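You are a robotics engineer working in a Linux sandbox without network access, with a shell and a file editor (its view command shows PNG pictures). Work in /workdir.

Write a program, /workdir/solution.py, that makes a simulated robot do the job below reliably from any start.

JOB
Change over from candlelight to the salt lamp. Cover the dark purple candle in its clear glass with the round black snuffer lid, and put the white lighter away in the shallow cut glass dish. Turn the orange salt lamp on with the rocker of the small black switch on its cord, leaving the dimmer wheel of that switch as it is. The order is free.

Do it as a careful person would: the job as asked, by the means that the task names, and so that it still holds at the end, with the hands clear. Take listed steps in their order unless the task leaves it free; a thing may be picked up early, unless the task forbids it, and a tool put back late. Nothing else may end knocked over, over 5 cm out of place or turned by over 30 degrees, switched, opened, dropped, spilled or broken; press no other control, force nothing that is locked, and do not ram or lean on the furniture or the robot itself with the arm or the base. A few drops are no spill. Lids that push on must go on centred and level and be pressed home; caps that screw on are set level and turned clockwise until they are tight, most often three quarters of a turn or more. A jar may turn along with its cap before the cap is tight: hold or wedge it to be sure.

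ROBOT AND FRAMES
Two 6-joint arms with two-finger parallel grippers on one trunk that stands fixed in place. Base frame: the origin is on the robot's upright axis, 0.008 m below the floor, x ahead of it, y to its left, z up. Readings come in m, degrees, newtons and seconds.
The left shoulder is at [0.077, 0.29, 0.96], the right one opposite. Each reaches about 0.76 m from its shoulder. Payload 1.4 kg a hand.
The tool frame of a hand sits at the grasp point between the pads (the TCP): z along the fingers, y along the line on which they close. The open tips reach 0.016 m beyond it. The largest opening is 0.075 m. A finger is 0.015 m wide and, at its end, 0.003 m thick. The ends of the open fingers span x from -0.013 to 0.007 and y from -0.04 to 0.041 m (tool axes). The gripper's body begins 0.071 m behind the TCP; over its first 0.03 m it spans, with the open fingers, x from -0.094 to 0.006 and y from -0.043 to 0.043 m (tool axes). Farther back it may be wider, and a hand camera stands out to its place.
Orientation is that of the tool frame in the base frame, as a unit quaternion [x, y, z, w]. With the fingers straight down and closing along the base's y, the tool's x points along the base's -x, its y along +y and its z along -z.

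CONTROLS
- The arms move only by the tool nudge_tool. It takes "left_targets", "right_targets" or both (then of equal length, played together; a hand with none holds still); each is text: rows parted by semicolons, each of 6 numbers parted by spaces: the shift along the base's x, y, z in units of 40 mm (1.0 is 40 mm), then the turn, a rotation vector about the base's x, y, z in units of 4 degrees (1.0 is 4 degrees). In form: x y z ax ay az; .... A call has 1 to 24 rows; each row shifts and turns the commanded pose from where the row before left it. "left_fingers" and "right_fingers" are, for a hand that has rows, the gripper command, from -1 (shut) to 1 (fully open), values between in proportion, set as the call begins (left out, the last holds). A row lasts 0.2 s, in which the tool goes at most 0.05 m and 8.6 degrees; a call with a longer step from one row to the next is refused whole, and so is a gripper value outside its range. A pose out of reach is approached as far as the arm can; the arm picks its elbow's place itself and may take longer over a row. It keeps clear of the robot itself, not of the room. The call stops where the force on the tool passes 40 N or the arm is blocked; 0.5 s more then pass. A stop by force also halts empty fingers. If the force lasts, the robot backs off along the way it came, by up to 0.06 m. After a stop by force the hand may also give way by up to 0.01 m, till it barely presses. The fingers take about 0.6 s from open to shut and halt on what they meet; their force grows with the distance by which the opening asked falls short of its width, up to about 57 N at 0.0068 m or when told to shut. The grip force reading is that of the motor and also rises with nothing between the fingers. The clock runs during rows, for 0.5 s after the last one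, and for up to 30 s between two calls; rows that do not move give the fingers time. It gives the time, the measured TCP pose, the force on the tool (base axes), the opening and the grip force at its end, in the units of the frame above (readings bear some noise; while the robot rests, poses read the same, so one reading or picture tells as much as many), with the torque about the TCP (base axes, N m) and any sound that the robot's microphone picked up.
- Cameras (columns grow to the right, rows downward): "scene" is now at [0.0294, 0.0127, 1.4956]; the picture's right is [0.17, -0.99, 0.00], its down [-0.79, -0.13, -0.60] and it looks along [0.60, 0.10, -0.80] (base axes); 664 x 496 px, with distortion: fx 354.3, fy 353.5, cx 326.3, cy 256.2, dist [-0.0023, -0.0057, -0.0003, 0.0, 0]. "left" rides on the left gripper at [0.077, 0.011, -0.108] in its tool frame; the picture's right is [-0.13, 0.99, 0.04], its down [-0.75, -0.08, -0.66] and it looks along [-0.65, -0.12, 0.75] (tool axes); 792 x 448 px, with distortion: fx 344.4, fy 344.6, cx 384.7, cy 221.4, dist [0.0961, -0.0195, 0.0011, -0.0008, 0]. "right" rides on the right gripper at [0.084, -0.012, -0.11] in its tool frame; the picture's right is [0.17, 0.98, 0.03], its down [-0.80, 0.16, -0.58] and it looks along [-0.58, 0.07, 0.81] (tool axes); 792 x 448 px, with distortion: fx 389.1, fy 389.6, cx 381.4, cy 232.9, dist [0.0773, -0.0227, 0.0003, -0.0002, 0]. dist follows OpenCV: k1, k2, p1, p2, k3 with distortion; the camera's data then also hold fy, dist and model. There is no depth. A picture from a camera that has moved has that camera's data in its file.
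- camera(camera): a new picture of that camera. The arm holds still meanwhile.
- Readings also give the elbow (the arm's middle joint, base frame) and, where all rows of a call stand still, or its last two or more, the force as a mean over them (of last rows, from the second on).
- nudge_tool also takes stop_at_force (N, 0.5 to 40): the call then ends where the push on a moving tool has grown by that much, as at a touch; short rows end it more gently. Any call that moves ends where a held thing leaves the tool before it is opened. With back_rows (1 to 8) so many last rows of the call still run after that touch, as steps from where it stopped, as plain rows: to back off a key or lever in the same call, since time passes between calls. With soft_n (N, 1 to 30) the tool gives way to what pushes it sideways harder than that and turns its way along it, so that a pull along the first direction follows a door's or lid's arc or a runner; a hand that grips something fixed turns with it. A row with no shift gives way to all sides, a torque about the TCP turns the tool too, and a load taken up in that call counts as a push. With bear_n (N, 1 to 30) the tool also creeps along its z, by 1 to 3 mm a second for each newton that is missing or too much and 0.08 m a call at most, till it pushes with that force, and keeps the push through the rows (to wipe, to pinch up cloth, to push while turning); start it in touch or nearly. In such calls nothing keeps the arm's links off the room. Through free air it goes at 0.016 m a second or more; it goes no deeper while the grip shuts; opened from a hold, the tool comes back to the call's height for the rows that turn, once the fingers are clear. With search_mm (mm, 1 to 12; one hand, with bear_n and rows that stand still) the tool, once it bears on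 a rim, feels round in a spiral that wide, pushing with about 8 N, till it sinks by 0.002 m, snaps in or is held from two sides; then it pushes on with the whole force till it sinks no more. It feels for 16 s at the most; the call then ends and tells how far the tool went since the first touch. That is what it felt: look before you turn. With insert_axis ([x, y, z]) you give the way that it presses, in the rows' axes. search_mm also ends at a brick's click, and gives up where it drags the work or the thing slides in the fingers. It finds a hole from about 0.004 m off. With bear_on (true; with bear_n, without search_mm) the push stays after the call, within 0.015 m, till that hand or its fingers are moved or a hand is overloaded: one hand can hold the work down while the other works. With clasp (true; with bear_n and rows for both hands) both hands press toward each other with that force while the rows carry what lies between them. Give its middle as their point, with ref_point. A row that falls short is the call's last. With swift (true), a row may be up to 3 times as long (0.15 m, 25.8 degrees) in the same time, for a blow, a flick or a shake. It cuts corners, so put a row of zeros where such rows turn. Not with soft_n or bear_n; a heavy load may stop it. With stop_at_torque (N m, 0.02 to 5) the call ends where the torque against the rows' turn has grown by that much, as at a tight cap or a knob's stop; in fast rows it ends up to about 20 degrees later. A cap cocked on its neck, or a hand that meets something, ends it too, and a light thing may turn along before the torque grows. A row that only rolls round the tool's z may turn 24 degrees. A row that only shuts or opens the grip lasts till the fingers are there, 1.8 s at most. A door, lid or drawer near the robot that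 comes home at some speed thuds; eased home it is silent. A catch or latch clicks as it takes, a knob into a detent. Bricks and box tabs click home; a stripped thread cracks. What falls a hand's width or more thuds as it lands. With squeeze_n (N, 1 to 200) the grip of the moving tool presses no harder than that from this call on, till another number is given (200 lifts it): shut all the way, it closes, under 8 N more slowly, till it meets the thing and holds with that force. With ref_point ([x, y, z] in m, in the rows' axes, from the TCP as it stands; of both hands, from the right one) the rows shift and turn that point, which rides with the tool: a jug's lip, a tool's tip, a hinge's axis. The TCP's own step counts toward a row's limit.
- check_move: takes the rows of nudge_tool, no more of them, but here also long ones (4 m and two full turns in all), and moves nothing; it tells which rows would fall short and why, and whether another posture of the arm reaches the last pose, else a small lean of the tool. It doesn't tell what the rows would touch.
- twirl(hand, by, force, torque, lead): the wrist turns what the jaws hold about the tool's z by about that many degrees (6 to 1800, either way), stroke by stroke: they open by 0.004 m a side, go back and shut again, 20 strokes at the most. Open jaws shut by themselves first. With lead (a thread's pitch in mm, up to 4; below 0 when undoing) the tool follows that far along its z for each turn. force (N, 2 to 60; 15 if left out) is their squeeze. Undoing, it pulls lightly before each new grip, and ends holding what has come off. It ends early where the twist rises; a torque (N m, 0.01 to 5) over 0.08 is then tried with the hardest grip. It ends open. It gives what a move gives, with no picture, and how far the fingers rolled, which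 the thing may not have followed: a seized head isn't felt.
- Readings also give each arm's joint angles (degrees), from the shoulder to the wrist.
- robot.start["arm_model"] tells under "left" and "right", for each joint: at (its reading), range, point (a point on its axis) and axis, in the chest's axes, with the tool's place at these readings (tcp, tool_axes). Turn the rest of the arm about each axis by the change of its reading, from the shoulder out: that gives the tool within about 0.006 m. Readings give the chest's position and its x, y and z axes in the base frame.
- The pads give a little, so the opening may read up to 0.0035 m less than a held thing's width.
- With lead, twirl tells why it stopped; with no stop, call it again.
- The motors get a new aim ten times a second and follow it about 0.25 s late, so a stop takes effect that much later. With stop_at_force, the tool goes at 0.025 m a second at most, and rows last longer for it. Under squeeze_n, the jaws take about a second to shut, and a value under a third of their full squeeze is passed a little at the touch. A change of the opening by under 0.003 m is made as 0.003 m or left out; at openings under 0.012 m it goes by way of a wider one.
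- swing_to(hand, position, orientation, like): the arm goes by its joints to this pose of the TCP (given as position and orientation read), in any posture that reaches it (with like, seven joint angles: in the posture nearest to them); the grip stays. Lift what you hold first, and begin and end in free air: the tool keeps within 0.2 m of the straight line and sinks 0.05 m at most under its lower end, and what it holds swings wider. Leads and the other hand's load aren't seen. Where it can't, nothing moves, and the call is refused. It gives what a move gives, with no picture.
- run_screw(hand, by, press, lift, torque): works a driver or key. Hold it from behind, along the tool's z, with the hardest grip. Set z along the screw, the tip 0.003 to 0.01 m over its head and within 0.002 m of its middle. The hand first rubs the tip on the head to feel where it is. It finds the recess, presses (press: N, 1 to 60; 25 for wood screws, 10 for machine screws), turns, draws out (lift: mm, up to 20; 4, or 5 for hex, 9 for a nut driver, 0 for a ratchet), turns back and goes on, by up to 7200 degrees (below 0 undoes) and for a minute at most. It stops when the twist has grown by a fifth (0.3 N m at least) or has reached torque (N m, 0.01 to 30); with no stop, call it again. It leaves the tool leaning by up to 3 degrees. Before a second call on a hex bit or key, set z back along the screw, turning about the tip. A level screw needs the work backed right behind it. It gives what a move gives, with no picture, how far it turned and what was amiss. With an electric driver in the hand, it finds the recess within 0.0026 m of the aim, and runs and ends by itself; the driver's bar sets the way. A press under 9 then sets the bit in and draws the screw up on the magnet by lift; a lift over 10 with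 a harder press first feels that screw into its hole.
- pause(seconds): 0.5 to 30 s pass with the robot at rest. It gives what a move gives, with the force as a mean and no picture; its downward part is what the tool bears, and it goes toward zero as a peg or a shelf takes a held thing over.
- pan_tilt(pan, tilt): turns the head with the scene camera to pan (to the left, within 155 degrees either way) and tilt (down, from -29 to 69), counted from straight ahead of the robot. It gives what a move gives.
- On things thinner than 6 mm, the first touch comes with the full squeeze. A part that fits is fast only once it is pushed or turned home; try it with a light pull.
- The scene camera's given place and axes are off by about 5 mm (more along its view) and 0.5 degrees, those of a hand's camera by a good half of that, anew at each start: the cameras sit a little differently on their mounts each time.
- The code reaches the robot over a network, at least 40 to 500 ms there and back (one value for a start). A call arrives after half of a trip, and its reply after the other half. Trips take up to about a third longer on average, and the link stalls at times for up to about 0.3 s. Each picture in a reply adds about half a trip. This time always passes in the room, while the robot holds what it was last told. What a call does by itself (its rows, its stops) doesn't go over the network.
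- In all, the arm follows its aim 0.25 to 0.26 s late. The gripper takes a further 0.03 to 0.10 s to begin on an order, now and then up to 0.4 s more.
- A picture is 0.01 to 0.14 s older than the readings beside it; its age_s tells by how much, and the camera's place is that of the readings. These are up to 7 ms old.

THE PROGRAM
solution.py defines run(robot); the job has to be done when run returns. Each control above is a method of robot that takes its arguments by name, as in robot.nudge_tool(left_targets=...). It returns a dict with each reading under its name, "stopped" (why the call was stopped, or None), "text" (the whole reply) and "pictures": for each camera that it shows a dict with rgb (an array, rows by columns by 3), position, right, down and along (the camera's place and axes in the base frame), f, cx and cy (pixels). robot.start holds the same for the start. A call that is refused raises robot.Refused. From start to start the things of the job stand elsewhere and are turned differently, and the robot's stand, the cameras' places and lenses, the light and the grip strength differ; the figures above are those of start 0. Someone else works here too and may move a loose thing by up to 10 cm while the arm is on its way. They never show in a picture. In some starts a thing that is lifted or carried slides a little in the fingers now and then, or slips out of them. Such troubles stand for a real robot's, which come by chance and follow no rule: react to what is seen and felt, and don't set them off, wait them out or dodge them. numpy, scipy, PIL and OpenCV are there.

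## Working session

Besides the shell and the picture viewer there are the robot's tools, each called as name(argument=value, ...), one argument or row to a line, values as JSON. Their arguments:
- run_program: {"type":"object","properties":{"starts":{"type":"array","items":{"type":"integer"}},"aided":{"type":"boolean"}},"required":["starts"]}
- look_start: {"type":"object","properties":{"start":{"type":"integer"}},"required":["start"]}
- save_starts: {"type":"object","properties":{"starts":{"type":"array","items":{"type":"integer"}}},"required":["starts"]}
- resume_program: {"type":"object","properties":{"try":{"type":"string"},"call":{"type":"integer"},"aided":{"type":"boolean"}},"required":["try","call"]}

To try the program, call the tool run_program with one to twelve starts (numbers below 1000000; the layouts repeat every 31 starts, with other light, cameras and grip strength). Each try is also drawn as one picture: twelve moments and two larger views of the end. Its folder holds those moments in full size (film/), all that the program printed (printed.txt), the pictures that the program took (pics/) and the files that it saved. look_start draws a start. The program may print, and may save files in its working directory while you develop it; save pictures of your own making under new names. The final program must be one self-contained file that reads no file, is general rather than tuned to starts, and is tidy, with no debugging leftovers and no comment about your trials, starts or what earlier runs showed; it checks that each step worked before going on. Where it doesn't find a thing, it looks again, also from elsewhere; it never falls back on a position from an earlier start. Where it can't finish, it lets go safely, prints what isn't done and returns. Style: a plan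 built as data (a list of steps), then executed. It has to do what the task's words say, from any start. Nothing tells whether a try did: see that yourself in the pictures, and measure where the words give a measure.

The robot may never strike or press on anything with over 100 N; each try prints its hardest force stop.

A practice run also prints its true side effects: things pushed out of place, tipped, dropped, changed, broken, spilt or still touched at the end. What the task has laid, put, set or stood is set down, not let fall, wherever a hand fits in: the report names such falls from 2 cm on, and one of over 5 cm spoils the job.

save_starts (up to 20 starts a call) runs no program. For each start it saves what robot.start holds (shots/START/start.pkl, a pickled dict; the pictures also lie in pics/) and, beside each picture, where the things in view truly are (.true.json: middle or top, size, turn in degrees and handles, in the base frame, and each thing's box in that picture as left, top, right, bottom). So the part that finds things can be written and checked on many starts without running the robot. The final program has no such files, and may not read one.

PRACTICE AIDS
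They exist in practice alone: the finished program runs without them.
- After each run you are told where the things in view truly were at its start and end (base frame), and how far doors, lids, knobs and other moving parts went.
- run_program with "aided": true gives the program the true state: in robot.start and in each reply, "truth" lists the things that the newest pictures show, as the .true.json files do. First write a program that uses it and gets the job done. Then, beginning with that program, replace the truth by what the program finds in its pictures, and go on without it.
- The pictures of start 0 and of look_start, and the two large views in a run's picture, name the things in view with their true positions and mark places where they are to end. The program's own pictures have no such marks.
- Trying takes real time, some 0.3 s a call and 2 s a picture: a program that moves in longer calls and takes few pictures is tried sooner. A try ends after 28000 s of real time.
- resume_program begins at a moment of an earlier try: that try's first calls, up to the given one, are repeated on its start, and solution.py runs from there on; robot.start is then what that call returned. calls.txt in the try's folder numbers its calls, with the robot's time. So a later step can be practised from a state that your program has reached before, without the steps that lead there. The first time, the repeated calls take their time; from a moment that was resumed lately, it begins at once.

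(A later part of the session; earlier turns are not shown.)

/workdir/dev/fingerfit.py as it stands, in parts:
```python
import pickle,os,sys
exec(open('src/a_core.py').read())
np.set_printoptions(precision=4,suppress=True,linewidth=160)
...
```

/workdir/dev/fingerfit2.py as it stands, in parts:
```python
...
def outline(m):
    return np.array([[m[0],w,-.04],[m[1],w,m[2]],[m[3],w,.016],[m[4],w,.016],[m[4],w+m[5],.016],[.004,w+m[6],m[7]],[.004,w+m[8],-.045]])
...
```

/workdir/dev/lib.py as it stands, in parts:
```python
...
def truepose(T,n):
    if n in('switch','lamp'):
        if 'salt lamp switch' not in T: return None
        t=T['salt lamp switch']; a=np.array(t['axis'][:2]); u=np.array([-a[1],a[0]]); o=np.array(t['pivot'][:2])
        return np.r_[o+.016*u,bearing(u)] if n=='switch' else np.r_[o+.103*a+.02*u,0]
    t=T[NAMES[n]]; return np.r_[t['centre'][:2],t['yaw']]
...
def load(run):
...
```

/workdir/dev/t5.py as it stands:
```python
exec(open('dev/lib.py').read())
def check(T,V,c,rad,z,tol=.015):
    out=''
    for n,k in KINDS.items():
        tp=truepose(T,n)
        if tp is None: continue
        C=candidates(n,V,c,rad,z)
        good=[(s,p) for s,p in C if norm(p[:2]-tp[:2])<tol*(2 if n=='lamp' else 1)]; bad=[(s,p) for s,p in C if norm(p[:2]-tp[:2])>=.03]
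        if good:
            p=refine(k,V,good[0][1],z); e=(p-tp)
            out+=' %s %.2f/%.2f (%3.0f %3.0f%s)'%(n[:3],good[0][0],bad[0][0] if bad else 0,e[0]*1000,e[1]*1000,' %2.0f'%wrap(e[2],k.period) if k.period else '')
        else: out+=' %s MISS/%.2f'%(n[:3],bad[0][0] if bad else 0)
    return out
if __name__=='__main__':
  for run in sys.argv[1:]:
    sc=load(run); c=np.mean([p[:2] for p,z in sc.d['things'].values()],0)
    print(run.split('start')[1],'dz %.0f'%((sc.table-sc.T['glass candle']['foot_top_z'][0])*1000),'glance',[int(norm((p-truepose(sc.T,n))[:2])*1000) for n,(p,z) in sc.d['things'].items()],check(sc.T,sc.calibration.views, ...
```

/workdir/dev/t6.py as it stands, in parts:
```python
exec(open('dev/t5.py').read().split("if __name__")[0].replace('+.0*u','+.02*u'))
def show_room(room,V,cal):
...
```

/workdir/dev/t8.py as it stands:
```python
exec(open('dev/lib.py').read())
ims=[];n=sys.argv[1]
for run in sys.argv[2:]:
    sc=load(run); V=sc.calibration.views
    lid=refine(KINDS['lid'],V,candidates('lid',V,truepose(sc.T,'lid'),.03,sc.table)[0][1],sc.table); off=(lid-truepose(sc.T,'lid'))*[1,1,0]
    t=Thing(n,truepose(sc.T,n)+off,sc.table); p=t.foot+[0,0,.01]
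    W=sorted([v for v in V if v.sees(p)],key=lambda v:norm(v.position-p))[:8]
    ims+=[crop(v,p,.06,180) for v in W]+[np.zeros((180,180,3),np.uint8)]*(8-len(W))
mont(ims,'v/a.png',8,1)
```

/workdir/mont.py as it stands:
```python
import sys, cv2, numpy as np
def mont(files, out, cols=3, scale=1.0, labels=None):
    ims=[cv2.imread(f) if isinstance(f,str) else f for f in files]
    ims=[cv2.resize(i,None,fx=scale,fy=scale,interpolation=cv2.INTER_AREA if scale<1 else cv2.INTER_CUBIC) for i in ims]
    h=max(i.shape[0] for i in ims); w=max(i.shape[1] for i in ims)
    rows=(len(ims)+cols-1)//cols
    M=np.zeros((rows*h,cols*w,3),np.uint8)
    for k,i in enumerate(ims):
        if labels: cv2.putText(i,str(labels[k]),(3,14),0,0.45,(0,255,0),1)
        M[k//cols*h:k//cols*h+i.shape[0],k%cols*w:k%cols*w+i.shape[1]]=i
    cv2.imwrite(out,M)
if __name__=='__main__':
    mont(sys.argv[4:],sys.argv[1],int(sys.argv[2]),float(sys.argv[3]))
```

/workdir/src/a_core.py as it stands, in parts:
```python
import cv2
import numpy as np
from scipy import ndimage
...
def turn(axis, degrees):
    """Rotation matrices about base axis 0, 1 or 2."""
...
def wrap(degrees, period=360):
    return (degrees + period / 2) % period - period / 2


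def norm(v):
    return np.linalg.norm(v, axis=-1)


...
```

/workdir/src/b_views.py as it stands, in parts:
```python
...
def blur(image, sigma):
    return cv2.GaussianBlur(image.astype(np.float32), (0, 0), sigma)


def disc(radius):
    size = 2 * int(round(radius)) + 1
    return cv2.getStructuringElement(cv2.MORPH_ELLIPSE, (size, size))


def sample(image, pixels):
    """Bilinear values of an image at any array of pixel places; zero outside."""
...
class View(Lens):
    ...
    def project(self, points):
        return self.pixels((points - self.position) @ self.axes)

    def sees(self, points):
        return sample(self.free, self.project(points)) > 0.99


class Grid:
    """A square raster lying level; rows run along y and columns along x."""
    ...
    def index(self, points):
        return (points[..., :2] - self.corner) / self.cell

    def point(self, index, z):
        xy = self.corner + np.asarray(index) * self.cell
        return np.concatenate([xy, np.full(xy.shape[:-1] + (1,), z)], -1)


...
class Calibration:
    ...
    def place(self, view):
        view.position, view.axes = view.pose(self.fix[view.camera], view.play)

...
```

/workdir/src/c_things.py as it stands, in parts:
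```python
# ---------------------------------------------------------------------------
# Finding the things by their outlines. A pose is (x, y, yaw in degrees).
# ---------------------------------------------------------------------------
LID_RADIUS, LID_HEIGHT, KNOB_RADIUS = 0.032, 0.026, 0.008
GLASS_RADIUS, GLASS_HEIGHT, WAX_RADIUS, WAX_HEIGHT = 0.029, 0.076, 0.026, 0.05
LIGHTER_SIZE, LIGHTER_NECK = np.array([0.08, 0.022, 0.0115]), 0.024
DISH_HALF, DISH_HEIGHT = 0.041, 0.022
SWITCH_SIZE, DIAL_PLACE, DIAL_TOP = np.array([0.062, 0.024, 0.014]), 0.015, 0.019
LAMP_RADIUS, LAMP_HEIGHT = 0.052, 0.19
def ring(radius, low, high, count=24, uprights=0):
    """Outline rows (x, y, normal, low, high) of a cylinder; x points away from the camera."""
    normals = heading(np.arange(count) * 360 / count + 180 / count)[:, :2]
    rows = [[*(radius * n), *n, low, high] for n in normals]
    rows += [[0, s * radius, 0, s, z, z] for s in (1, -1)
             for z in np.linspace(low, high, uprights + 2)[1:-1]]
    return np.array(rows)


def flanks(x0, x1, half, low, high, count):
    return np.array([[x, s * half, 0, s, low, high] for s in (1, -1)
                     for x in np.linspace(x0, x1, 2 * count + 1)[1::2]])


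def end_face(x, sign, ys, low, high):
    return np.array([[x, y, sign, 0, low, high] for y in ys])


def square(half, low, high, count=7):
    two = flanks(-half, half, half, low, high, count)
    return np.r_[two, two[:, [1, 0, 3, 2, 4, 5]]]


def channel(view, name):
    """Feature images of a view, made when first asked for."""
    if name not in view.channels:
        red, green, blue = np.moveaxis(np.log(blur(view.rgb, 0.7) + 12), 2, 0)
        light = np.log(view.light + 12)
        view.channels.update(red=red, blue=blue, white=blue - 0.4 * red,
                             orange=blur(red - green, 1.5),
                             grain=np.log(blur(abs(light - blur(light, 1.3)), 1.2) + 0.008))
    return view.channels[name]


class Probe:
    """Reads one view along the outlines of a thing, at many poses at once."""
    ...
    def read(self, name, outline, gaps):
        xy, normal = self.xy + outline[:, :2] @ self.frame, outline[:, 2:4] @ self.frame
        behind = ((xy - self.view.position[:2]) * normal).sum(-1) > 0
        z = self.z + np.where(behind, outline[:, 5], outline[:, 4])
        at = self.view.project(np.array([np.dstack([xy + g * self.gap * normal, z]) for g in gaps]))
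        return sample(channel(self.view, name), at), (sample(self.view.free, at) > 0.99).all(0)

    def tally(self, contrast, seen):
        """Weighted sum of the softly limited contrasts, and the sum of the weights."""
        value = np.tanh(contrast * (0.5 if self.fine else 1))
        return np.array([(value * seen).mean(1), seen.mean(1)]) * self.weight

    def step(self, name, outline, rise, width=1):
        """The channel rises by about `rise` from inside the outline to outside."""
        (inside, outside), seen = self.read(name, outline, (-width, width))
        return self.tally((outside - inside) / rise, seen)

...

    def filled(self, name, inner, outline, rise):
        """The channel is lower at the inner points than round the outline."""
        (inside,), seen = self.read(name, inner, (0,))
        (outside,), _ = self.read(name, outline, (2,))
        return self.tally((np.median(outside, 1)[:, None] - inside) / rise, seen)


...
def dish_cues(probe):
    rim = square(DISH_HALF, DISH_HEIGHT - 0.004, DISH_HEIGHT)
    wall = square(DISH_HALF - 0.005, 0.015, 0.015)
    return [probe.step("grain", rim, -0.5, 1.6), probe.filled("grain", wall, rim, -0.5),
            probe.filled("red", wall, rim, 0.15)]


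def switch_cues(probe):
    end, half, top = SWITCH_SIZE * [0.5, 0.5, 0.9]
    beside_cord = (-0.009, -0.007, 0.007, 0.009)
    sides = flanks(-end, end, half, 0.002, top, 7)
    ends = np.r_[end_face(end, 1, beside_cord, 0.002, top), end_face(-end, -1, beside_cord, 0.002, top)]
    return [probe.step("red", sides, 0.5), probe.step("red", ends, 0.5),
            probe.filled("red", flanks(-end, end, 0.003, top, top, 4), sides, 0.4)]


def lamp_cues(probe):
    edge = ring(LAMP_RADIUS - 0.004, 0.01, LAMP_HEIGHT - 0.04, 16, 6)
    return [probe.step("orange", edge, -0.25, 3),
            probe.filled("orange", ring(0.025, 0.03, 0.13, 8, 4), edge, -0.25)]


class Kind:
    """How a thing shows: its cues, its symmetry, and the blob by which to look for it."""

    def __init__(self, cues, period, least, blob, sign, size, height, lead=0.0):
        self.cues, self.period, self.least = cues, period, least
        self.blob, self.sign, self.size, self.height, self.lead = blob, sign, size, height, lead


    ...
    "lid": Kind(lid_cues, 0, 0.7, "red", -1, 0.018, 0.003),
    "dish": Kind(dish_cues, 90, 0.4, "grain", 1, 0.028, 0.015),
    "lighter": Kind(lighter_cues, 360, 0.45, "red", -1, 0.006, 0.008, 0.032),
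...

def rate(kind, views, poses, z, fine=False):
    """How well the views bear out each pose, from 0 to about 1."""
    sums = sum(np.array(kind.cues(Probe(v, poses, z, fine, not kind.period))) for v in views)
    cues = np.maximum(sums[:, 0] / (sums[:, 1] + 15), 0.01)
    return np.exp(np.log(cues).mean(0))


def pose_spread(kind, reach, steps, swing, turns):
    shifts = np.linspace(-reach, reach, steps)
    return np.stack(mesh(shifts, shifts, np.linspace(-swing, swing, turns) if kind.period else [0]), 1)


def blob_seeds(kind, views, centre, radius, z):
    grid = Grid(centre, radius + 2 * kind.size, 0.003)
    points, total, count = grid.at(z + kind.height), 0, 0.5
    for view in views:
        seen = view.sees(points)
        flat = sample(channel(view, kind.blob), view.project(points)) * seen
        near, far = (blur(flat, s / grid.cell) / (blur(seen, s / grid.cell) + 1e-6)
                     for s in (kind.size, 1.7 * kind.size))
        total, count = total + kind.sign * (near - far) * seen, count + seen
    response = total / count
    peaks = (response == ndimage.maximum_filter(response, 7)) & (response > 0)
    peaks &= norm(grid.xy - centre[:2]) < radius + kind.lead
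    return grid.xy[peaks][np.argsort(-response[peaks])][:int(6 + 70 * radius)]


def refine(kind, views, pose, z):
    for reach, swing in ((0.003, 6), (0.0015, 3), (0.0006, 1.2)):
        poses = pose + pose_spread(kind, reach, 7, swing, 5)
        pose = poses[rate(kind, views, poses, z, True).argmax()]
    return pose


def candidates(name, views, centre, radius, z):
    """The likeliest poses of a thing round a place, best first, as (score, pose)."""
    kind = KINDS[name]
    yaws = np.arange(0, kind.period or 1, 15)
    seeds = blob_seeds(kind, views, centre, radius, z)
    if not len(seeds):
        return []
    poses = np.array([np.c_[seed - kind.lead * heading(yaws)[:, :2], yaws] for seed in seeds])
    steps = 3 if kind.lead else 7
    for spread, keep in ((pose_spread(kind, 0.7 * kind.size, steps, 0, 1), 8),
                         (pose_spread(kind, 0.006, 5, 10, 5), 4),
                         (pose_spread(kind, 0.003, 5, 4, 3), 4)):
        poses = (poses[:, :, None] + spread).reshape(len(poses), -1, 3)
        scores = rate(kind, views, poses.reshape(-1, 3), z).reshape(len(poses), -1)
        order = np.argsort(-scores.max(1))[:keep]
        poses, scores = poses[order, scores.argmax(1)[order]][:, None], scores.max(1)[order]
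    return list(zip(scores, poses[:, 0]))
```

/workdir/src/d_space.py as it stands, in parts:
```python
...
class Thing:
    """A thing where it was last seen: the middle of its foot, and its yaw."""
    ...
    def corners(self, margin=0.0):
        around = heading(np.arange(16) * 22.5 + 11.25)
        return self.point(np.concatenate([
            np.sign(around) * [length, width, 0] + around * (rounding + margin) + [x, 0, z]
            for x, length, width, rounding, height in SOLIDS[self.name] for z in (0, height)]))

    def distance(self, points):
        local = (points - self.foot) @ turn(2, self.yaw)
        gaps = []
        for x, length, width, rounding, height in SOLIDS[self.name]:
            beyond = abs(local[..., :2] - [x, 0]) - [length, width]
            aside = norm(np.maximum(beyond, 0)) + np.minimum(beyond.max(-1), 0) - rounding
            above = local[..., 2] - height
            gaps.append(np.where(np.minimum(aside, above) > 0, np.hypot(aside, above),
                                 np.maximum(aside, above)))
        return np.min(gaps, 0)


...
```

View /workdir/v/a.png

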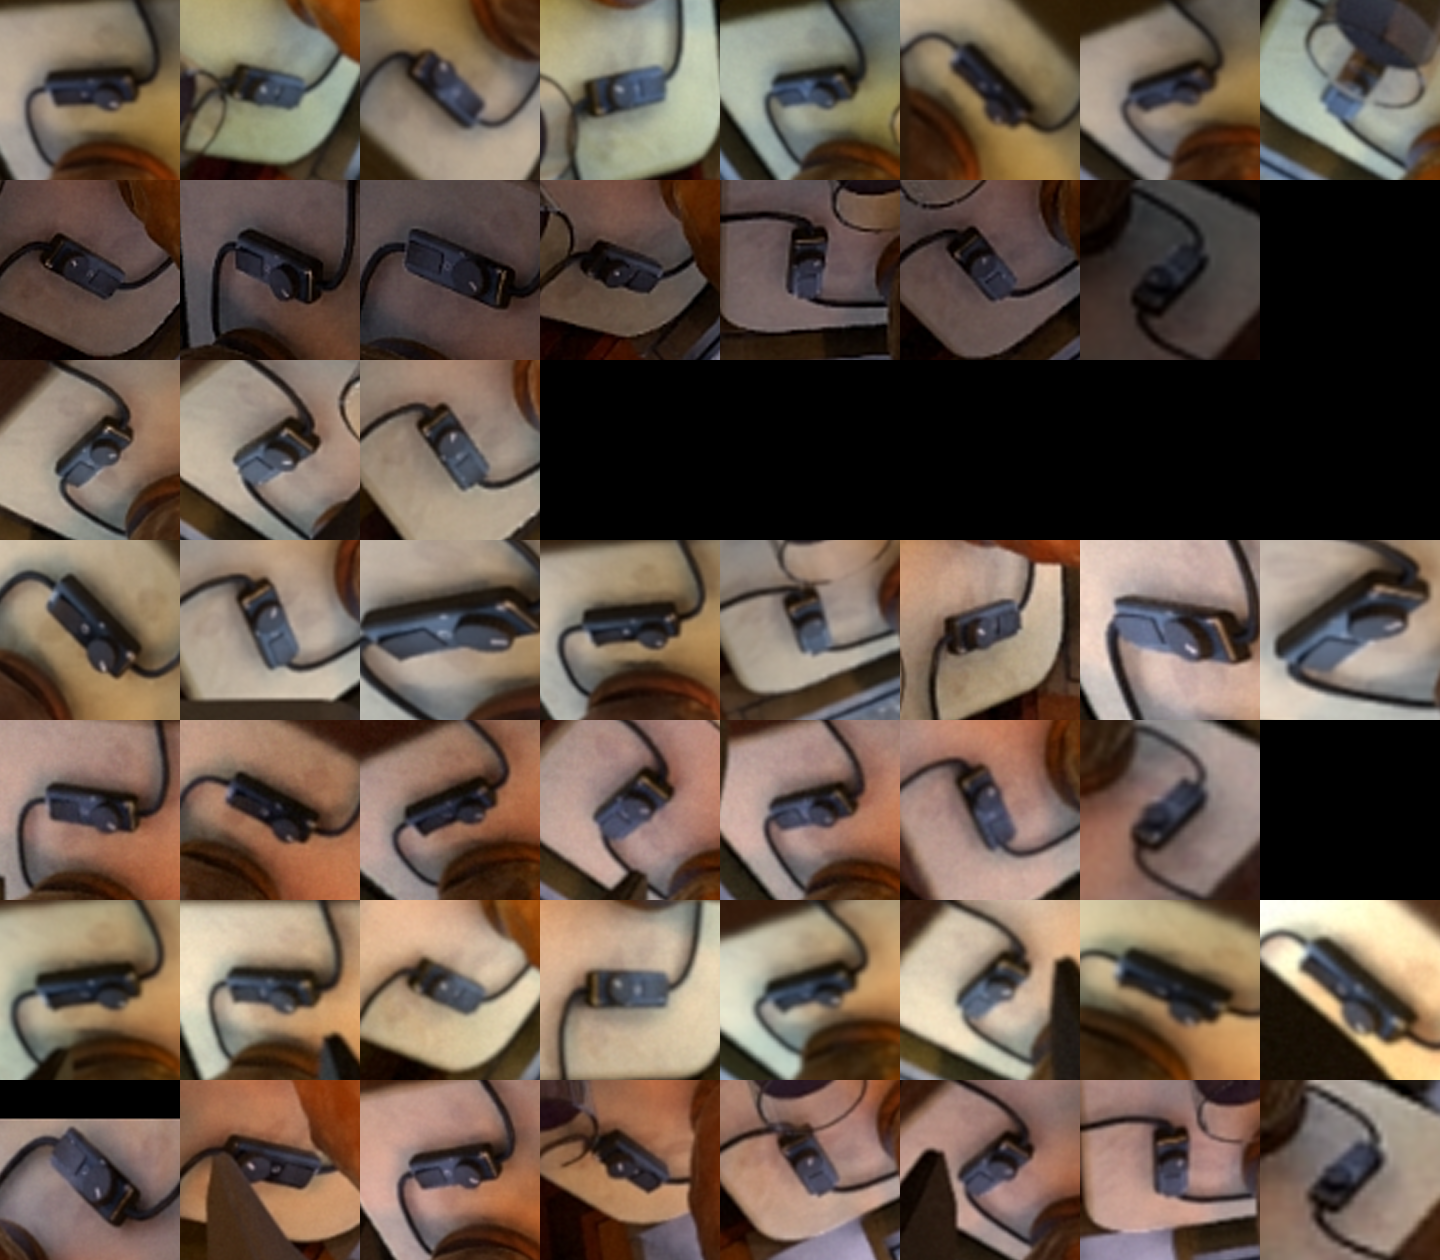

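```bash
cd /workdir && sed -i 's/crop(v,p,.06,180)/crop(v,p,.075,180)/' dev/t8.py && python3 dev/t8.py dish runs/008_start{9,27} runs/009_start{24,79,46}
```

```text
(no output)
```

View /workdir/v/a.png

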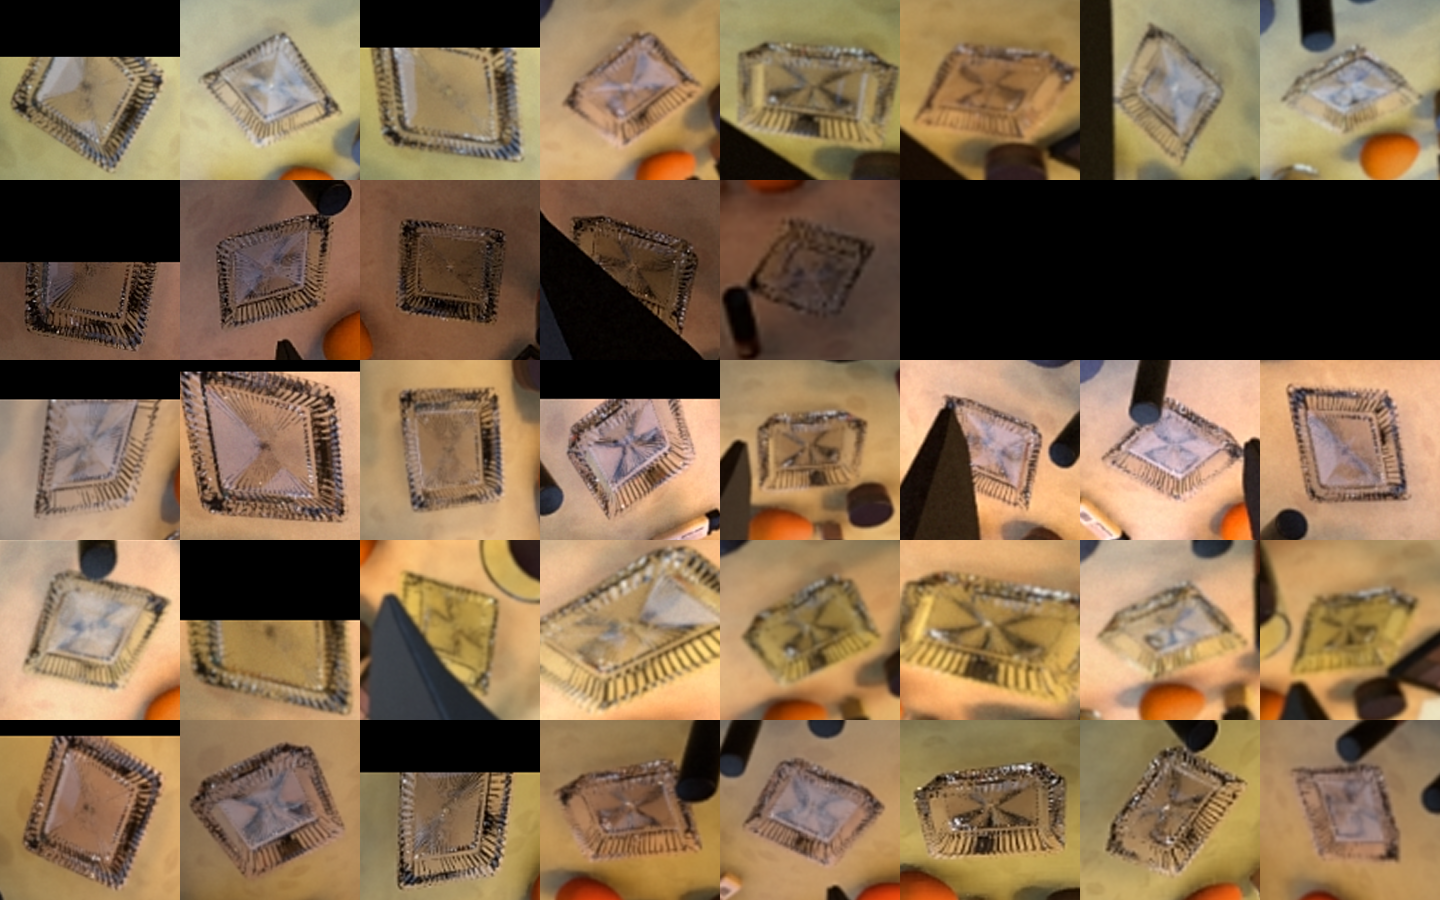

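```bash
cd /workdir && python3 - <<'EOF'
s=open('src/c_things.py').read()
s=s.replace('''    def filled(self, name, inner, outline, rise):
        """The channel is lower at the inner points than round the outline."""
        (inside,), seen = self.read(name, inner, (0,))
        (outside,), _ = self.read(name, outline, (2,))
        return self.tally((np.median(outside, 1)[:, None] - inside) / rise, seen)
''','''    def against_ground(self, name, inner, outline):
        (inside,), seen = self.read(name, inner, (0,))
        (outside,), _ = self.read(name, outline, (2,))
        return np.median(outside, 1)[:, None] - inside, seen

    def filled(self, name, inner, outline, rise):
        """The channel is lower at the inner points than round the outline."""
        difference, seen = self.against_ground(name, inner, outline)
        return self.tally(difference / rise, seen)

    def clear(self, name, inner, outline, tolerance):
        """The ground shows through at the inner points."""
        difference, seen = self.against_ground(name, inner, outline)
        return self.tally(2 - 2 * abs(difference) / tolerance, seen)
''')
s=s.replace('''            probe.filled("red", wall, rim, 0.15)]''','''            probe.clear("red", square(0.015, 0.008, 0.008, 2), rim, 0.6)]''')
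s=s.replace('''    return [probe.step("red", sides, 0.5), probe.step("red", ends, 0.5),
            probe.filled("red", flanks(-end, end, 0.003, top, top, 4), sides, 0.4)]''','''    return [probe.step("red", sides, 0.25), probe.step("red", ends, 0.25),
            probe.filled("red", flanks(-end, end, 0.003, top, top, 4), sides, 0.25)]''')
s=s.replace('''    return [probe.step("orange", edge, -0.25, 3),
''','''    foot = ring(LAMP_RADIUS - 0.004, 0.005, 0.005)
    return [probe.step("orange", edge, -0.25, 3), probe.step("blue", foot[foot[:, 0] < 0], 0.5, 3),
''')
s=s.replace('''grain=np.log(blur(abs(light - blur(light, 1.3)), 1.2) + 0.008))''','''grain=np.log(blur(abs(light - blur(light, 1.3)), 1.2) + 0.008))''')
s=s.replace("total, count = total + kind.sign * (near - far) * seen, count + seen","total, count = total + kind.sign * (near - far) * seen, count + seen")
s=s.replace('''"grain", 1, 0.028, 0.015)''','''"grain", 1, 0.024, 0.015)''')
s=s.replace('''for s in (kind.size, 1.7 * kind.size))''','''for s in (kind.size, 1.7 * kind.size))''')
open('src/c_things.py','w').write(s)
s=open('dev/t5.py').read()
s=s.replace("C=candidates(n,V,c,rad,z)","C=candidates(n,V,*((c,rad) if n!='switch' else (truepose(T,'lamp'),.18)),z)\n        if n=='dish': out+=' seed%.0f'%(norm(blob_seeds(k,V,c,rad,z)-tp[:2]).min()*1000)").replace("tol=.015","tol=.02")
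open('dev/t5.py','w').write(s)
EOF
mv runs/009_start42 runs/x009_start42; python3 dev/t5.py runs/00[89]_*
```

```text
27 dz 5 glance [10, 8, 12]  lam 0.87/0.45 ( -2 -10) can 0.94/0.53 ( -8  -8) lid 0.93/0.79 ( -7  -6) seed13 dis 0.88/0.56 ( -7  -9 -1) lig 0.96/0.67 ( -7  -5  1) swi 0.77/0.66 (-20  -8 -6)
9 dz 1 glance [5, 4, 264]  lam 0.85/0.38 ( -4  -6) can 0.89/0.44 ( -5   0) lid 0.93/0.59 ( -5   0) seed19 dis 0.77/0.48 ( -8  -1 -1) lig 0.84/0.46 ( -6   1  1) swi 0.85/0.69 ( -5   0 -2)
20 dz 4 glance [185, 5, 1]  lam 0.78/0.49 ( -1  -4) can 0.92/0.58 ( -1   2) lid 0.94/0.66 ( -2   3) seed25 dis 0.91/0.69 ( -2   2  2) lig 0.91/0.57 ( -0   2  2) swi 0.77/0.81 (  1  10 -7)
24 dz -4 glance [16, 12, 14]  lam 0.84/0.40 (-13  -8) can 0.92/0.49 (-12  -2) lid 0.93/0.66 (-12  -3) seed12 dis 0.79/0.74 (-15  -2  2) lig 0.62/0.50 (-14  -2  2) swi 0.88/0.58 (-14  -2 -2)
30 dz 1 glance [12, 12, 12]  lam 0.86/0.37 ( -8  -7) can 0.94/0.44 ( -5  -1) lid 0.95/0.65 ( -6  -1) seed15 dis 0.89/0.49 ( -7  -1 -0) lig 0.82/0.53 ( -6  -1 -1) swi 0.94/0.68 ( -8   0 -1)
46 dz 4 glance [3, 3, 1]  lam 0.82/0.39 (-11  -9) can 0.91/0.48 (-11  -2) lid 0.93/0.73 (-10  -2) seed12 dis 0.79/0.52 (-12  -3 -0) lig 0.71/0.50 (-10  -2 -2) swi 0.89/0.67 (-11  -2 -1)
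50 dz 5 glance [12, 11, 273]  lam 0.69/0.39 ( -5  -3) can 0.90/0.55 ( -3   1) lid 0.92/0.54 ( -3   0) seed18 dis 0.72/0.59 ( -4  -4  1) lig 0.94/0.51 ( -4  -1 -1) swi 0.94/0.80 ( -4   1 -2)
60 dz 5 glance [5, 2, 25]  lam 0.83/0.40 ( -4  -3) can 0.91/0.60 (-10  -2) lid 0.98/0.70 ( -9  -2) seed20 dis 0.86/0.56 (-12  -5 -1) lig 0.96/0.58 (-10  -2 -1) swi 0.88/0.60 (-11  -2 -0)
79 dz -3 glance [13, 10, 289]  lam 0.76/0.33 ( -2  -4) can 0.95/0.41 ( -2   2) lid 0.96/0.64 ( -2   2) seed17 dis 0.65/0.47 ( -6  -2  1) lig 0.75/0.43 ( -1   2 -2) swi 0.93/0.66 ( -2   1 -2)
```

```bash
cd /workdir && python3 - <<'EOF'
s=open('src/c_things.py').read()
a=s.index("class Kind:"); b=s.index("def rate(")
s=s[:a]+'''class Kind(NamedTuple):
    """How a thing shows in pictures."""
    cues: Callable
    period: int          # yaw after which it looks the same; 0 if it is round
    least: float         # lowest score at which it counts as seen
    channel: str         # its most telling patch shows in this channel,
    contrast: float      # stands out by about this much,
    patch: tuple         # has this half length, half width and rounding,
    height: float        # and lies this high
    lead: float = 0.0    # and this far ahead of the middle


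KINDS = {
    "lamp": Kind(lamp_cues, 0, 0.55, "orange", 0.2, (0, 0, 0.05), 0.08),
    "candle": Kind(candle_cues, 0, 0.72, "red", -0.4, (0, 0, WAX_RADIUS), 0.028),
    "lid": Kind(lid_cues, 0, 0.8, "red", -0.4, (0, 0, LID_RADIUS), 0.003),
    "dish": Kind(dish_cues, 90, 0.55, "grain", 0.3, (DISH_HALF, DISH_HALF, 0), 0.018),
    "lighter": Kind(lighter_cues, 360, 0.55, "red", -0.8, (0, 0, 0.009), 0.008, 0.032),
    "switch": Kind(switch_cues, 180, 0.7, "red", -0.2, (*SWITCH_SIZE[:2] / 2, 0), 0.008),
}


def box_distance(xy, length, width, rounding):
    """Signed distance from a rounded rectangle given by its half sizes."""
    beyond = abs(xy) - [length, width]
    return norm(np.maximum(beyond, 0)) + np.minimum(beyond.max(-1), 0) - rounding


'''+s[b:]
a=s.index("def blob_seeds"); b=s.index("def refine(")
s=s[:a]+'''def likely_patches(kind, views, centre, radius, z):
    """Places where the views, laid over each other, show the thing's telling patch."""
    size = sum(kind.patch[1:])
    grid, stamp = Grid(centre, radius + 0.08, 0.002), Grid((0, 0), 0.07, 0.002)
    points, total, count = grid.at(z + kind.height), np.zeros(grid.xy.shape[:2], np.float32), 0.5
    for view in views:
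        at = view.project(points)
        flat, seen = sample(channel(view, kind.channel), at), np.floor(sample(view.free, at))
        window = (int(5 * size / grid.cell),) * 2
        ground = cv2.blur(flat * seen, window) / (cv2.blur(seen, window) + 1e-6)
        total, count = total + np.tanh((flat - ground) / kind.contrast) * seen, count + seen
    response = 0
    for yaw in range(0, kind.period if kind.patch[0] else 1, 15):
        edge = box_distance(stamp.xy @ turn(2, yaw)[:2, :2], *kind.patch) / min(0.5 * size, 0.008)
        inside, outside = (np.maximum(d, 0) * np.exp(-d ** 2) for d in (-edge, edge))
        kernel = inside / inside.sum() - outside / outside.sum()
        response = np.maximum(response, cv2.filter2D(total / count, -1, kernel))
    peaks = (response == ndimage.maximum_filter(response, 9)) & (response > 0)
    peaks &= norm(grid.xy - centre[:2]) < radius + kind.lead
    return grid.xy[peaks][np.argsort(-response[peaks])][:int(6 + 50 * radius)]


'''+s[b:]
s=s.replace("seeds = blob_seeds(","seeds = likely_patches(")
s=s.replace('''    steps = 3 if kind.lead else 7
    for spread, keep in ((pose_spread(kind, 0.7 * kind.size, steps, 0, 1), 8),''','''    for spread, keep in ((pose_spread(kind, 0.004, 3, 0, 1), 8),''')
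open('src/c_things.py','w').write(s)
s=open('src/d_space.py').read()
s=s.replace('''            beyond = abs(local[..., :2] - [x, 0]) - [length, width]
            aside = norm(np.maximum(beyond, 0)) + np.minimum(beyond.max(-1), 0) - rounding
''','''            aside = box_distance(local[..., :2] - [x, 0], length, width, rounding)
''')
open('src/d_space.py','w').write(s)
s=open('src/a_core.py').read()
s=s.replace("import cv2\n","from typing import Callable, NamedTuple\n\nimport cv2\n")
open('src/a_core.py','w').write(s)
EOF
sed -i 's/blob_seeds/likely_patches/' dev/t5.py; time python3 dev/t5.py runs/00[89]_*
```

```text
27 dz 5 glance [10, 8, 12]  lam 0.85/0.48 ( -4 -10) can 0.94/0.53 ( -8  -8) lid 0.93/0.79 ( -7  -6) seed8 dis 0.88/0.60 ( -7  -9 -1) lig 0.95/0.67 ( -7  -5  1) swi 0.88/0.60 (-10  -8  0)
9 dz 1 glance [5, 4, 264]  lam 0.85/0.46 ( -4  -6) can 0.89/0.44 ( -5   0) lid 0.93/0.59 ( -5   0) seed12 dis 0.77/0.49 ( -8  -1 -1) lig 0.84/0.46 ( -6   1  1) swi 0.86/0.69 ( -5   0 -2)
20 dz 4 glance [185, 5, 1]  lam 0.76/0.54 ( -5  -5) can 0.93/0.58 ( -1   2) lid 0.94/0.66 ( -2   3) seed2 dis 0.91/0.69 ( -2   2  2) lig 0.92/0.57 ( -0   2  2) swi 0.92/0.81 (  1  -0  1)
24 dz -4 glance [16, 12, 14]  lam 0.84/0.40 (-13  -8) can 0.92/0.49 (-12  -2) lid 0.93/0.66 (-12  -3) seed14 dis 0.79/0.74 (-15  -1  2) lig 0.62/0.50 (-14  -2  2) swi 0.88/0.57 (-14  -2 -2)
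30 dz 1 glance [12, 12, 12]  lam 0.86/0.46 ( -8  -7) can 0.93/0.44 ( -5  -1) lid 0.95/0.65 ( -6  -1) seed6 dis 0.89/0.53 ( -7  -1 -1) lig 0.81/0.53 ( -6  -1 -1) swi 0.94/0.68 ( -8   0 -2)
46 dz 4 glance [3, 3, 1]  lam 0.82/0.51 (-11  -9) can 0.91/0.47 (-11  -2) lid 0.93/0.73 (-10  -2) seed10 dis 0.79/0.54 (-12  -4  1) lig 0.70/0.51 (-10  -2 -2) swi 0.89/0.66 (-11  -2 -1)
50 dz 5 glance [12, 11, 273]  lam 0.69/0.43 ( -5  -3) can 0.90/0.55 ( -3   1) lid 0.92/0.54 ( -3   0) seed7 dis 0.72/0.64 ( -4  -4  1) lig 0.94/0.51 ( -4  -1 -1) swi 0.94/0.80 ( -4   1 -2)
60 dz 5 glance [5, 2, 25]  lam 0.83/0.36 ( -5  -4) can 0.91/0.58 (-10  -2) lid 0.98/0.71 ( -9  -2) seed10 dis 0.86/0.56 (-12  -5 -1) lig 0.96/0.57 (-10  -2 -1) swi 0.88/0.63 (-11  -2 -0)
79 dz -3 glance [13, 10, 289]  lam 0.76/0.38 ( -2  -4) can 0.96/0.41 ( -2   2) lid 0.96/0.64 ( -2   2) seed10 dis 0.65/0.47 ( -6  -2  1) lig 0.75/0.43 ( -1   2 -2) swi 0.93/0.65 ( -3   1 -2)
real	0m18.080s
user	0m18.244s
sys	0m0.618s
```

```bash
cd /workdir && python3 - <<'EOF'
s=open('src/c_things.py').read()
s=s.replace('''        behind = ((xy - self.view.position[:2]) * normal).sum(-1) > 0
        z = self.z + np.where(behind, outline[:, 5], outline[:, 4])
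''','''        low, high, undercut = outline[:, 4:].T
        eye = self.view.position
        slant = ((xy - eye[:2]) * normal).sum(-1) / max(eye[2] - self.z, 0.01)
        top_shows = slant * (high - low) > -undercut
        xy = xy - normal * np.where(top_shows, 0, undercut)[..., None]
        z = self.z + np.where(top_shows, high, low)
''')
s=s.replace('''    """Outline rows (x, y, normal, low, high) of a cylinder; x points away from the camera."""''','''    """The outline of a cylinder; x points away from the camera."""''')
s=s.replace("*n, low, high] for","*n, low, high, 0] for").replace("0, s, z, z] for","0, s, z, z, 0] for").replace("0, s, low, high] for","0, s, low, high, undercut] for").replace("sign, 0, low, high] for","sign, 0, low, high, 0] for")
s=s.replace("def flanks(x0, x1, half, low, high, count):","def flanks(x0, x1, half, low, high, count, undercut=0):")
s=s.replace('''def square(half, low, high, count=7):
    two = flanks(-half, half, half, low, high, count)
    return np.r_[two, two[:, [1, 0, 3, 2, 4, 5]]]''','''def square(half, low, high, count=7, undercut=0):
    two = flanks(undercut - half, half - undercut, half, low, high, count, undercut)
    return np.r_[two, two[:, [1, 0, 3, 2, 4, 5, 6]]]''')
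s=s.replace("rim = square(DISH_HALF, DISH_HEIGHT - 0.004, DISH_HEIGHT)","rim = square(DISH_HALF, 0.001, DISH_HEIGHT, undercut=DISH_FLARE)")
s=s.replace("DISH_HALF, DISH_HEIGHT = 0.041, 0.022","DISH_HALF, DISH_HEIGHT, DISH_FLARE = 0.041, 0.022, 0.009")
s=s.replace("# Finding the things by their outlines. A pose is (x, y, yaw in degrees).","# Finding the things by their outlines. A pose is (x, y, yaw in degrees); a row of an\n# outline is (x, y, normal x, normal y, lower edge, upper edge, undercut of the lower edge).")
open('src/c_things.py','w').write(s)
EOF
cat > dev/t9.py <<'EOF'
exec(open('dev/lib.py').read())
ims=[];S=[]
for run in sys.argv[1:]:
    sc=load(run); V=sc.calibration.views; z=sc.table; k=KINDS['dish']
    lid=refine(KINDS['lid'],V,candidates('lid',V,truepose(sc.T,'lid'),.03,z)[0][1],z); off=(lid-truepose(sc.T,'lid'))*[1,1,0]
    tp=truepose(sc.T,'dish')+off; out=''
    for DISH_FLARE in(.005,.013,.009):
        p=refine(k,V,tp,z); out+=' %.2f %s'%(rate(k,V,p[None],z,True)[0],((p-tp)*[1000,1000,1]).round(1))
    cues=lambda p:(lambda s:(s[:,0]/(s[:,1]+15))[:,0].round(2))(sum(np.array(k.cues(Probe(v,p[None],z,False,False))) for v in V))
    C=[c for c in candidates('dish',V,tp,.35,z) if norm((c[1]-tp)[:2])>.03]
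    print(run[-2:],out,cues(tp),cues(C[0][1]))
    g=Grid(tp,.2,.001); P=g.at(z+.018); tot=sum(sample(channel(v,'grain'),v.project(P))*v.sees(P) for v in V)/(sum(v.sees(P) for v in V)+1e-6)
    im=cv2.cvtColor(np.clip((tot+4.8)*110,0,255).astype(np.uint8),8); cv2.polylines(im,[cv2.convexHull(g.index(Thing('dish',C[0][1],z).corners()).astype(np.int32))],True,(0,0,255)); ims.append(im)
mont(ims,'v/a.png',5,.7)
EOF
python3 dev/t9.py runs/00[89]_*
```

```text
27  0.72 [-0.7 -2.   1.5] 0.66 [-0.5 -3.  -0.6] 0.70 [-1.2 -3.2  1.5] [0.87 0.94 0.78] [0.51 0.66 0.79]
t9  0.63 [-1.9 -0.9 -3.9] 0.54 [-5.1 -0.8 -0.9] 0.58 [-2.5 -1.4 -5.4] [0.71 0.73 0.8 ] [0.59 0.88 0.75]
20  0.73 [-0.2 -0.5  2.4] 0.69 [-0.7 -0.1 -2.1] 0.70 [-1.2  0.  -0.6] [0.96 0.87 0.9 ] [0.69 0.76 0.9 ]
24  0.65 [-2.   2.5  1.5] 0.58 [-4.7  0.7  0. ] 0.62 [-4.   2.3  0.6] [0.83 0.9  0.74] [0.71 0.92 0.72]
30  0.68 [ 2.1 -1.5  0.9] 0.55 [-1.7  0.7 -0.6] 0.60 [ 0.8 -0.9  3. ] [0.86 0.88 0.75] [0.55 0.58 0.75]
46  0.65 [-0.5  0.8  0.6] 0.58 [-2.7 -1.7  0.9] 0.62 [-2.  -0.2  3. ] [0.89 0.88 0.69] [0.65 0.99 0.81]
50  0.51 [0.1 4.  0.9] 0.47 [ 0.  -3.5  3.6] 0.49 [-1.7 -3.3 -1.5] [0.86 0.95 0.41] [0.5  0.59 0.92]
60  0.67 [-0.6  0.   2.1] 0.63 [-2.7 -4.4 -0.3] 0.65 [-2.2 -2.2  0. ] [0.96 0.93 0.65] [0.38 0.56 0.94]
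79  0.50 [-2.4 -3.1  5.1] 0.40 [-2.8 -2.5 -3. ] 0.44 [-2.3 -3.5 -3. ] [0.67 0.59 0.38] [0.59 0.81 0.58]
```

View /workdir/v/a.png

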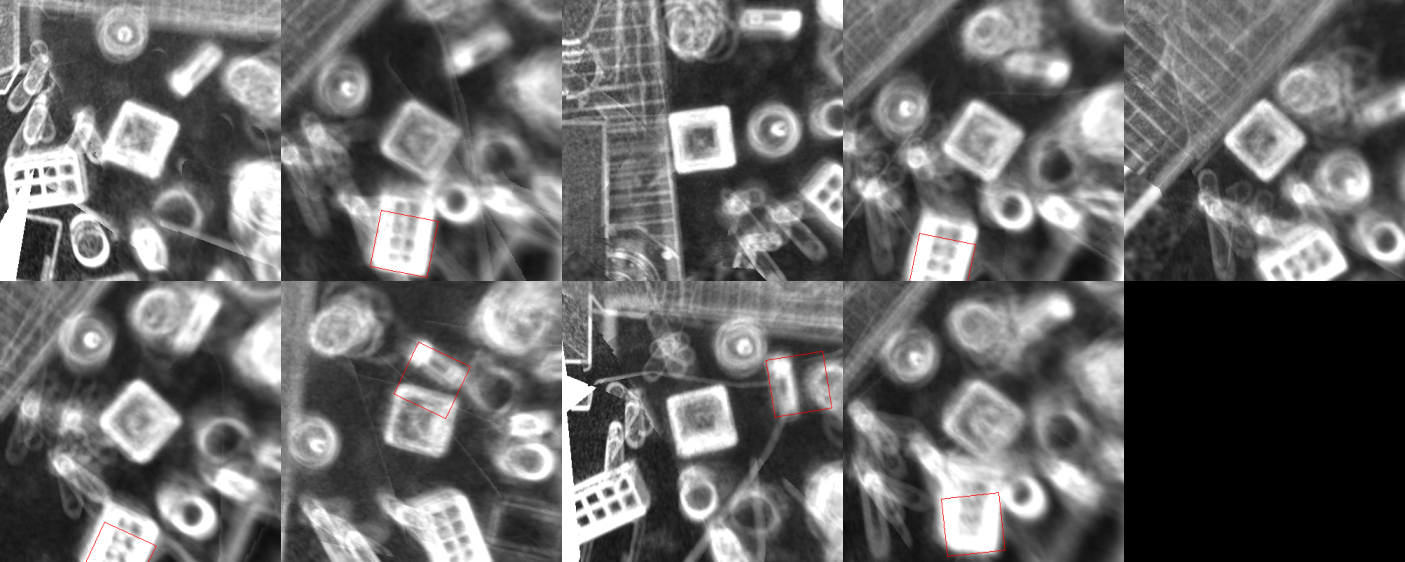

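```bash
cd /workdir && python3 - <<'EOF'
s=open('src/c_things.py').read()
s=s.replace('''        """The ground shows through at the inner points."""
        difference, seen = self.against_ground(name, inner, outline)
        return self.tally(2 - 2 * abs(difference) / tolerance, seen)''','''        """The ground shows through at the inner points, dimmed by less than the tolerance."""
        difference, seen = self.against_ground(name, inner, outline)
        return self.tally(4 * (1 - difference / tolerance), seen)''')
s=s.replace('probe.clear("red", square(0.015, 0.008, 0.008, 2), rim, 0.6)','probe.clear("red", wall, rim, 0.8)')
s=s.replace("square(DISH_HALF, 0.001,","square(DISH_HALF + HALO, 0.001,").replace("0.041, 0.022, 0.009","0.041, 0.022, 0.005\nHALO=.002")
open('src/c_things.py','w').write(s)
EOF
sed -i 's/for DISH_FLARE in(.005,.013,.009)/for DISH_FLARE,HALO in((.005,.0035),(.009,.002),(.005,.002))/' dev/t9.py; python3 dev/t9.py runs/00[89]_*
```

```text
27  0.76 [-2.5  0.6  0. ] 0.77 [-3.2 -1.9  3. ] 0.77 [-3.2 -1.5  2.4] [0.97 0.95 0.67] [0.45 0.71 0.97]
t9  0.70 [ 0.8  1.2 -0.9] 0.69 [-2.9 -0.7 -0.9] 0.72 [ 0.1 -0.9 -4.2] [0.83 0.85 0.94] [0.43 0.75 0.91]
20  0.77 [ 0.3 -1.2  0. ] 0.81 [ 0.5 -1.   0. ] 0.81 [ 0.5 -1.2  0.6] [0.94 0.87 0.82] [0.59 0.74 0.9 ]
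24  0.74 [-0.2  1.6  0. ] 0.73 [-4.5  2.6 -0.6] 0.75 [-0.2  1.8  0.6] [0.88 0.97 0.8 ] [0.55 0.67 0.89]
30  0.73 [1.9 0.  0.6] 0.75 [1.4 0.3 2.1] 0.76 [ 2.5 -1.   0. ] [0.9  0.91 0.87] [0.59 0.67 0.96]
46  0.78 [ 1.   1.  -0.9] 0.77 [-1.1  1.   0.9] 0.78 [ 0.8  1.2 -1.5] [0.94 0.9  0.81] [0.49 0.65 0.93]
50  0.70 [ 0.   2.8 -1.5] 0.72 [-2.7  3.8 -0.9] 0.73 [-1.   4.7 -0.6] [0.94 0.98 0.69] [0.45 0.59 0.98]
60  0.73 [-2.   1.3  0.3] 0.74 [-2.9  0.2 -1.5] 0.75 [-2.1  1.   0.9] [0.98 0.93 0.73] [0.41 0.57 0.92]
79  0.65 [ 1.  -0.4  2.1] 0.65 [-0.8 -1.8 -1.8] 0.66 [ 0.1 -1.3  0.6] [0.77 0.66 0.89] [0.45 0.69 0.84]
```

```bash
cd /workdir && python3 - <<'EOF'
s=open('src/c_things.py').read()
s=s.replace("DISH_HALF + HALO","DISH_HALF + 0.003").replace("\nHALO=.002","")
s+='''def white_mark(views, middle):
    """How strongly the brightest small spot stands out on a dial's face at that place."""
    grid, total, weights = Grid(middle, 0.014, 0.0005), 0, 1e-6
    for view in views:
        if view.sees(middle):
            flat = sample(channel(view, "red"), view.project(grid.at(middle[2])))
            weight = norm(view.position - middle) ** -2
            total, weights = total + weight * cv2.morphologyEx(flat, cv2.MORPH_TOPHAT, disc(5)), weights + weight
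    return np.max(total * (norm(grid.xy - middle[:2]) < 0.007)) / weights


'''
open('src/c_things.py','w').write(s)
EOF
cat > dev/t9.py <<'EOF'
exec(open('dev/lib.py').read())
ims=[];S=[]
for run in sys.argv[1:]:
    sc=load(run); V=sc.calibration.views; z=sc.table; k=KINDS['switch']; tp=truepose(sc.T,'switch')
    p=refine(k,V,candidates('switch',V,tp,.03,z)[0][1],z); p[2]=tp[2]+wrap(p[2]-tp[2],180); t=Thing('switch',p,z)
    print(run[-2:],[round(float(white_mark(V,t.point([s*.015,0,DIAL_TOP]))),2) for s in(1,-1)],end='; ')
    g=Grid((0,0),.04,.00025); P=t.point(g.at(.017))[70:-70]; W=[(v.sees(t.foot))*norm(v.position-t.foot)**-4 for v in V]
    im=sum(w*sample(v.rgb,v.project(P))[...,::-1].astype(float) for v,w in zip(V,W))/sum(W); im=np.clip(im*110/im.mean(),0,255).astype(np.uint8)
    for x in(-.023,-.016,.015): cv2.circle(im,(int(160+x/.00025),90),2,(0,255,0))
    ims.append(im)
mont(ims,'v/a.png',3,1)
EOF
python3 dev/t9.py runs/00[89]_*; python3 - <<'EOF'
import glob,json,collections
C=collections.Counter()
for f in glob.glob('/workdir/shots/*/pics/*.true.json'):
    for t in json.load(open(f))['things']:
        if t['name'] in('lighter','candle snuffer lid','glass candle','cut glass dish'): C[t['name'],tuple(t['size']),t['tilt'],round(t['foot_top_z'][1]-t['foot_top_z'][0],3)]+=1
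        if t['name'] in('salt lamp switch','dimmer dial'): C[t['name'],t['now']]+=1
print(C)
EOF
```

```text
27 [0.33, 0.02]; t9 [0.08, 0.0]; 20 [0.2, 0.03]; 24 [0.22, 0.01]; 30 [0.21, 0.02]; 46 [0.35, 0.02]; 50 [0.12, 0.01]; 60 [0.35, 0.03]; 79 [0.07, 0.01]; Counter({('candle snuffer lid', (0.064, 0.064, 0.026), 0, 0.026): 108, ('cut glass dish', (0.082, 0.082, 0.022), 0, 0.022): 108, ('glass candle', (0.058, 0.058, 0.076), 0, 0.076): 93, ('salt lamp switch', -12.0): 84, ('lighter', (0.08, 0.022, 0.012), 0, 0.011): 75, ('dimmer dial', 120.0): 45, ('lighter', (0.08, 0.022, 0.012), 0, 0.012): 33, ('glass candle', (0.058, 0.058, 0.076), 0, 0.077): 15})
```

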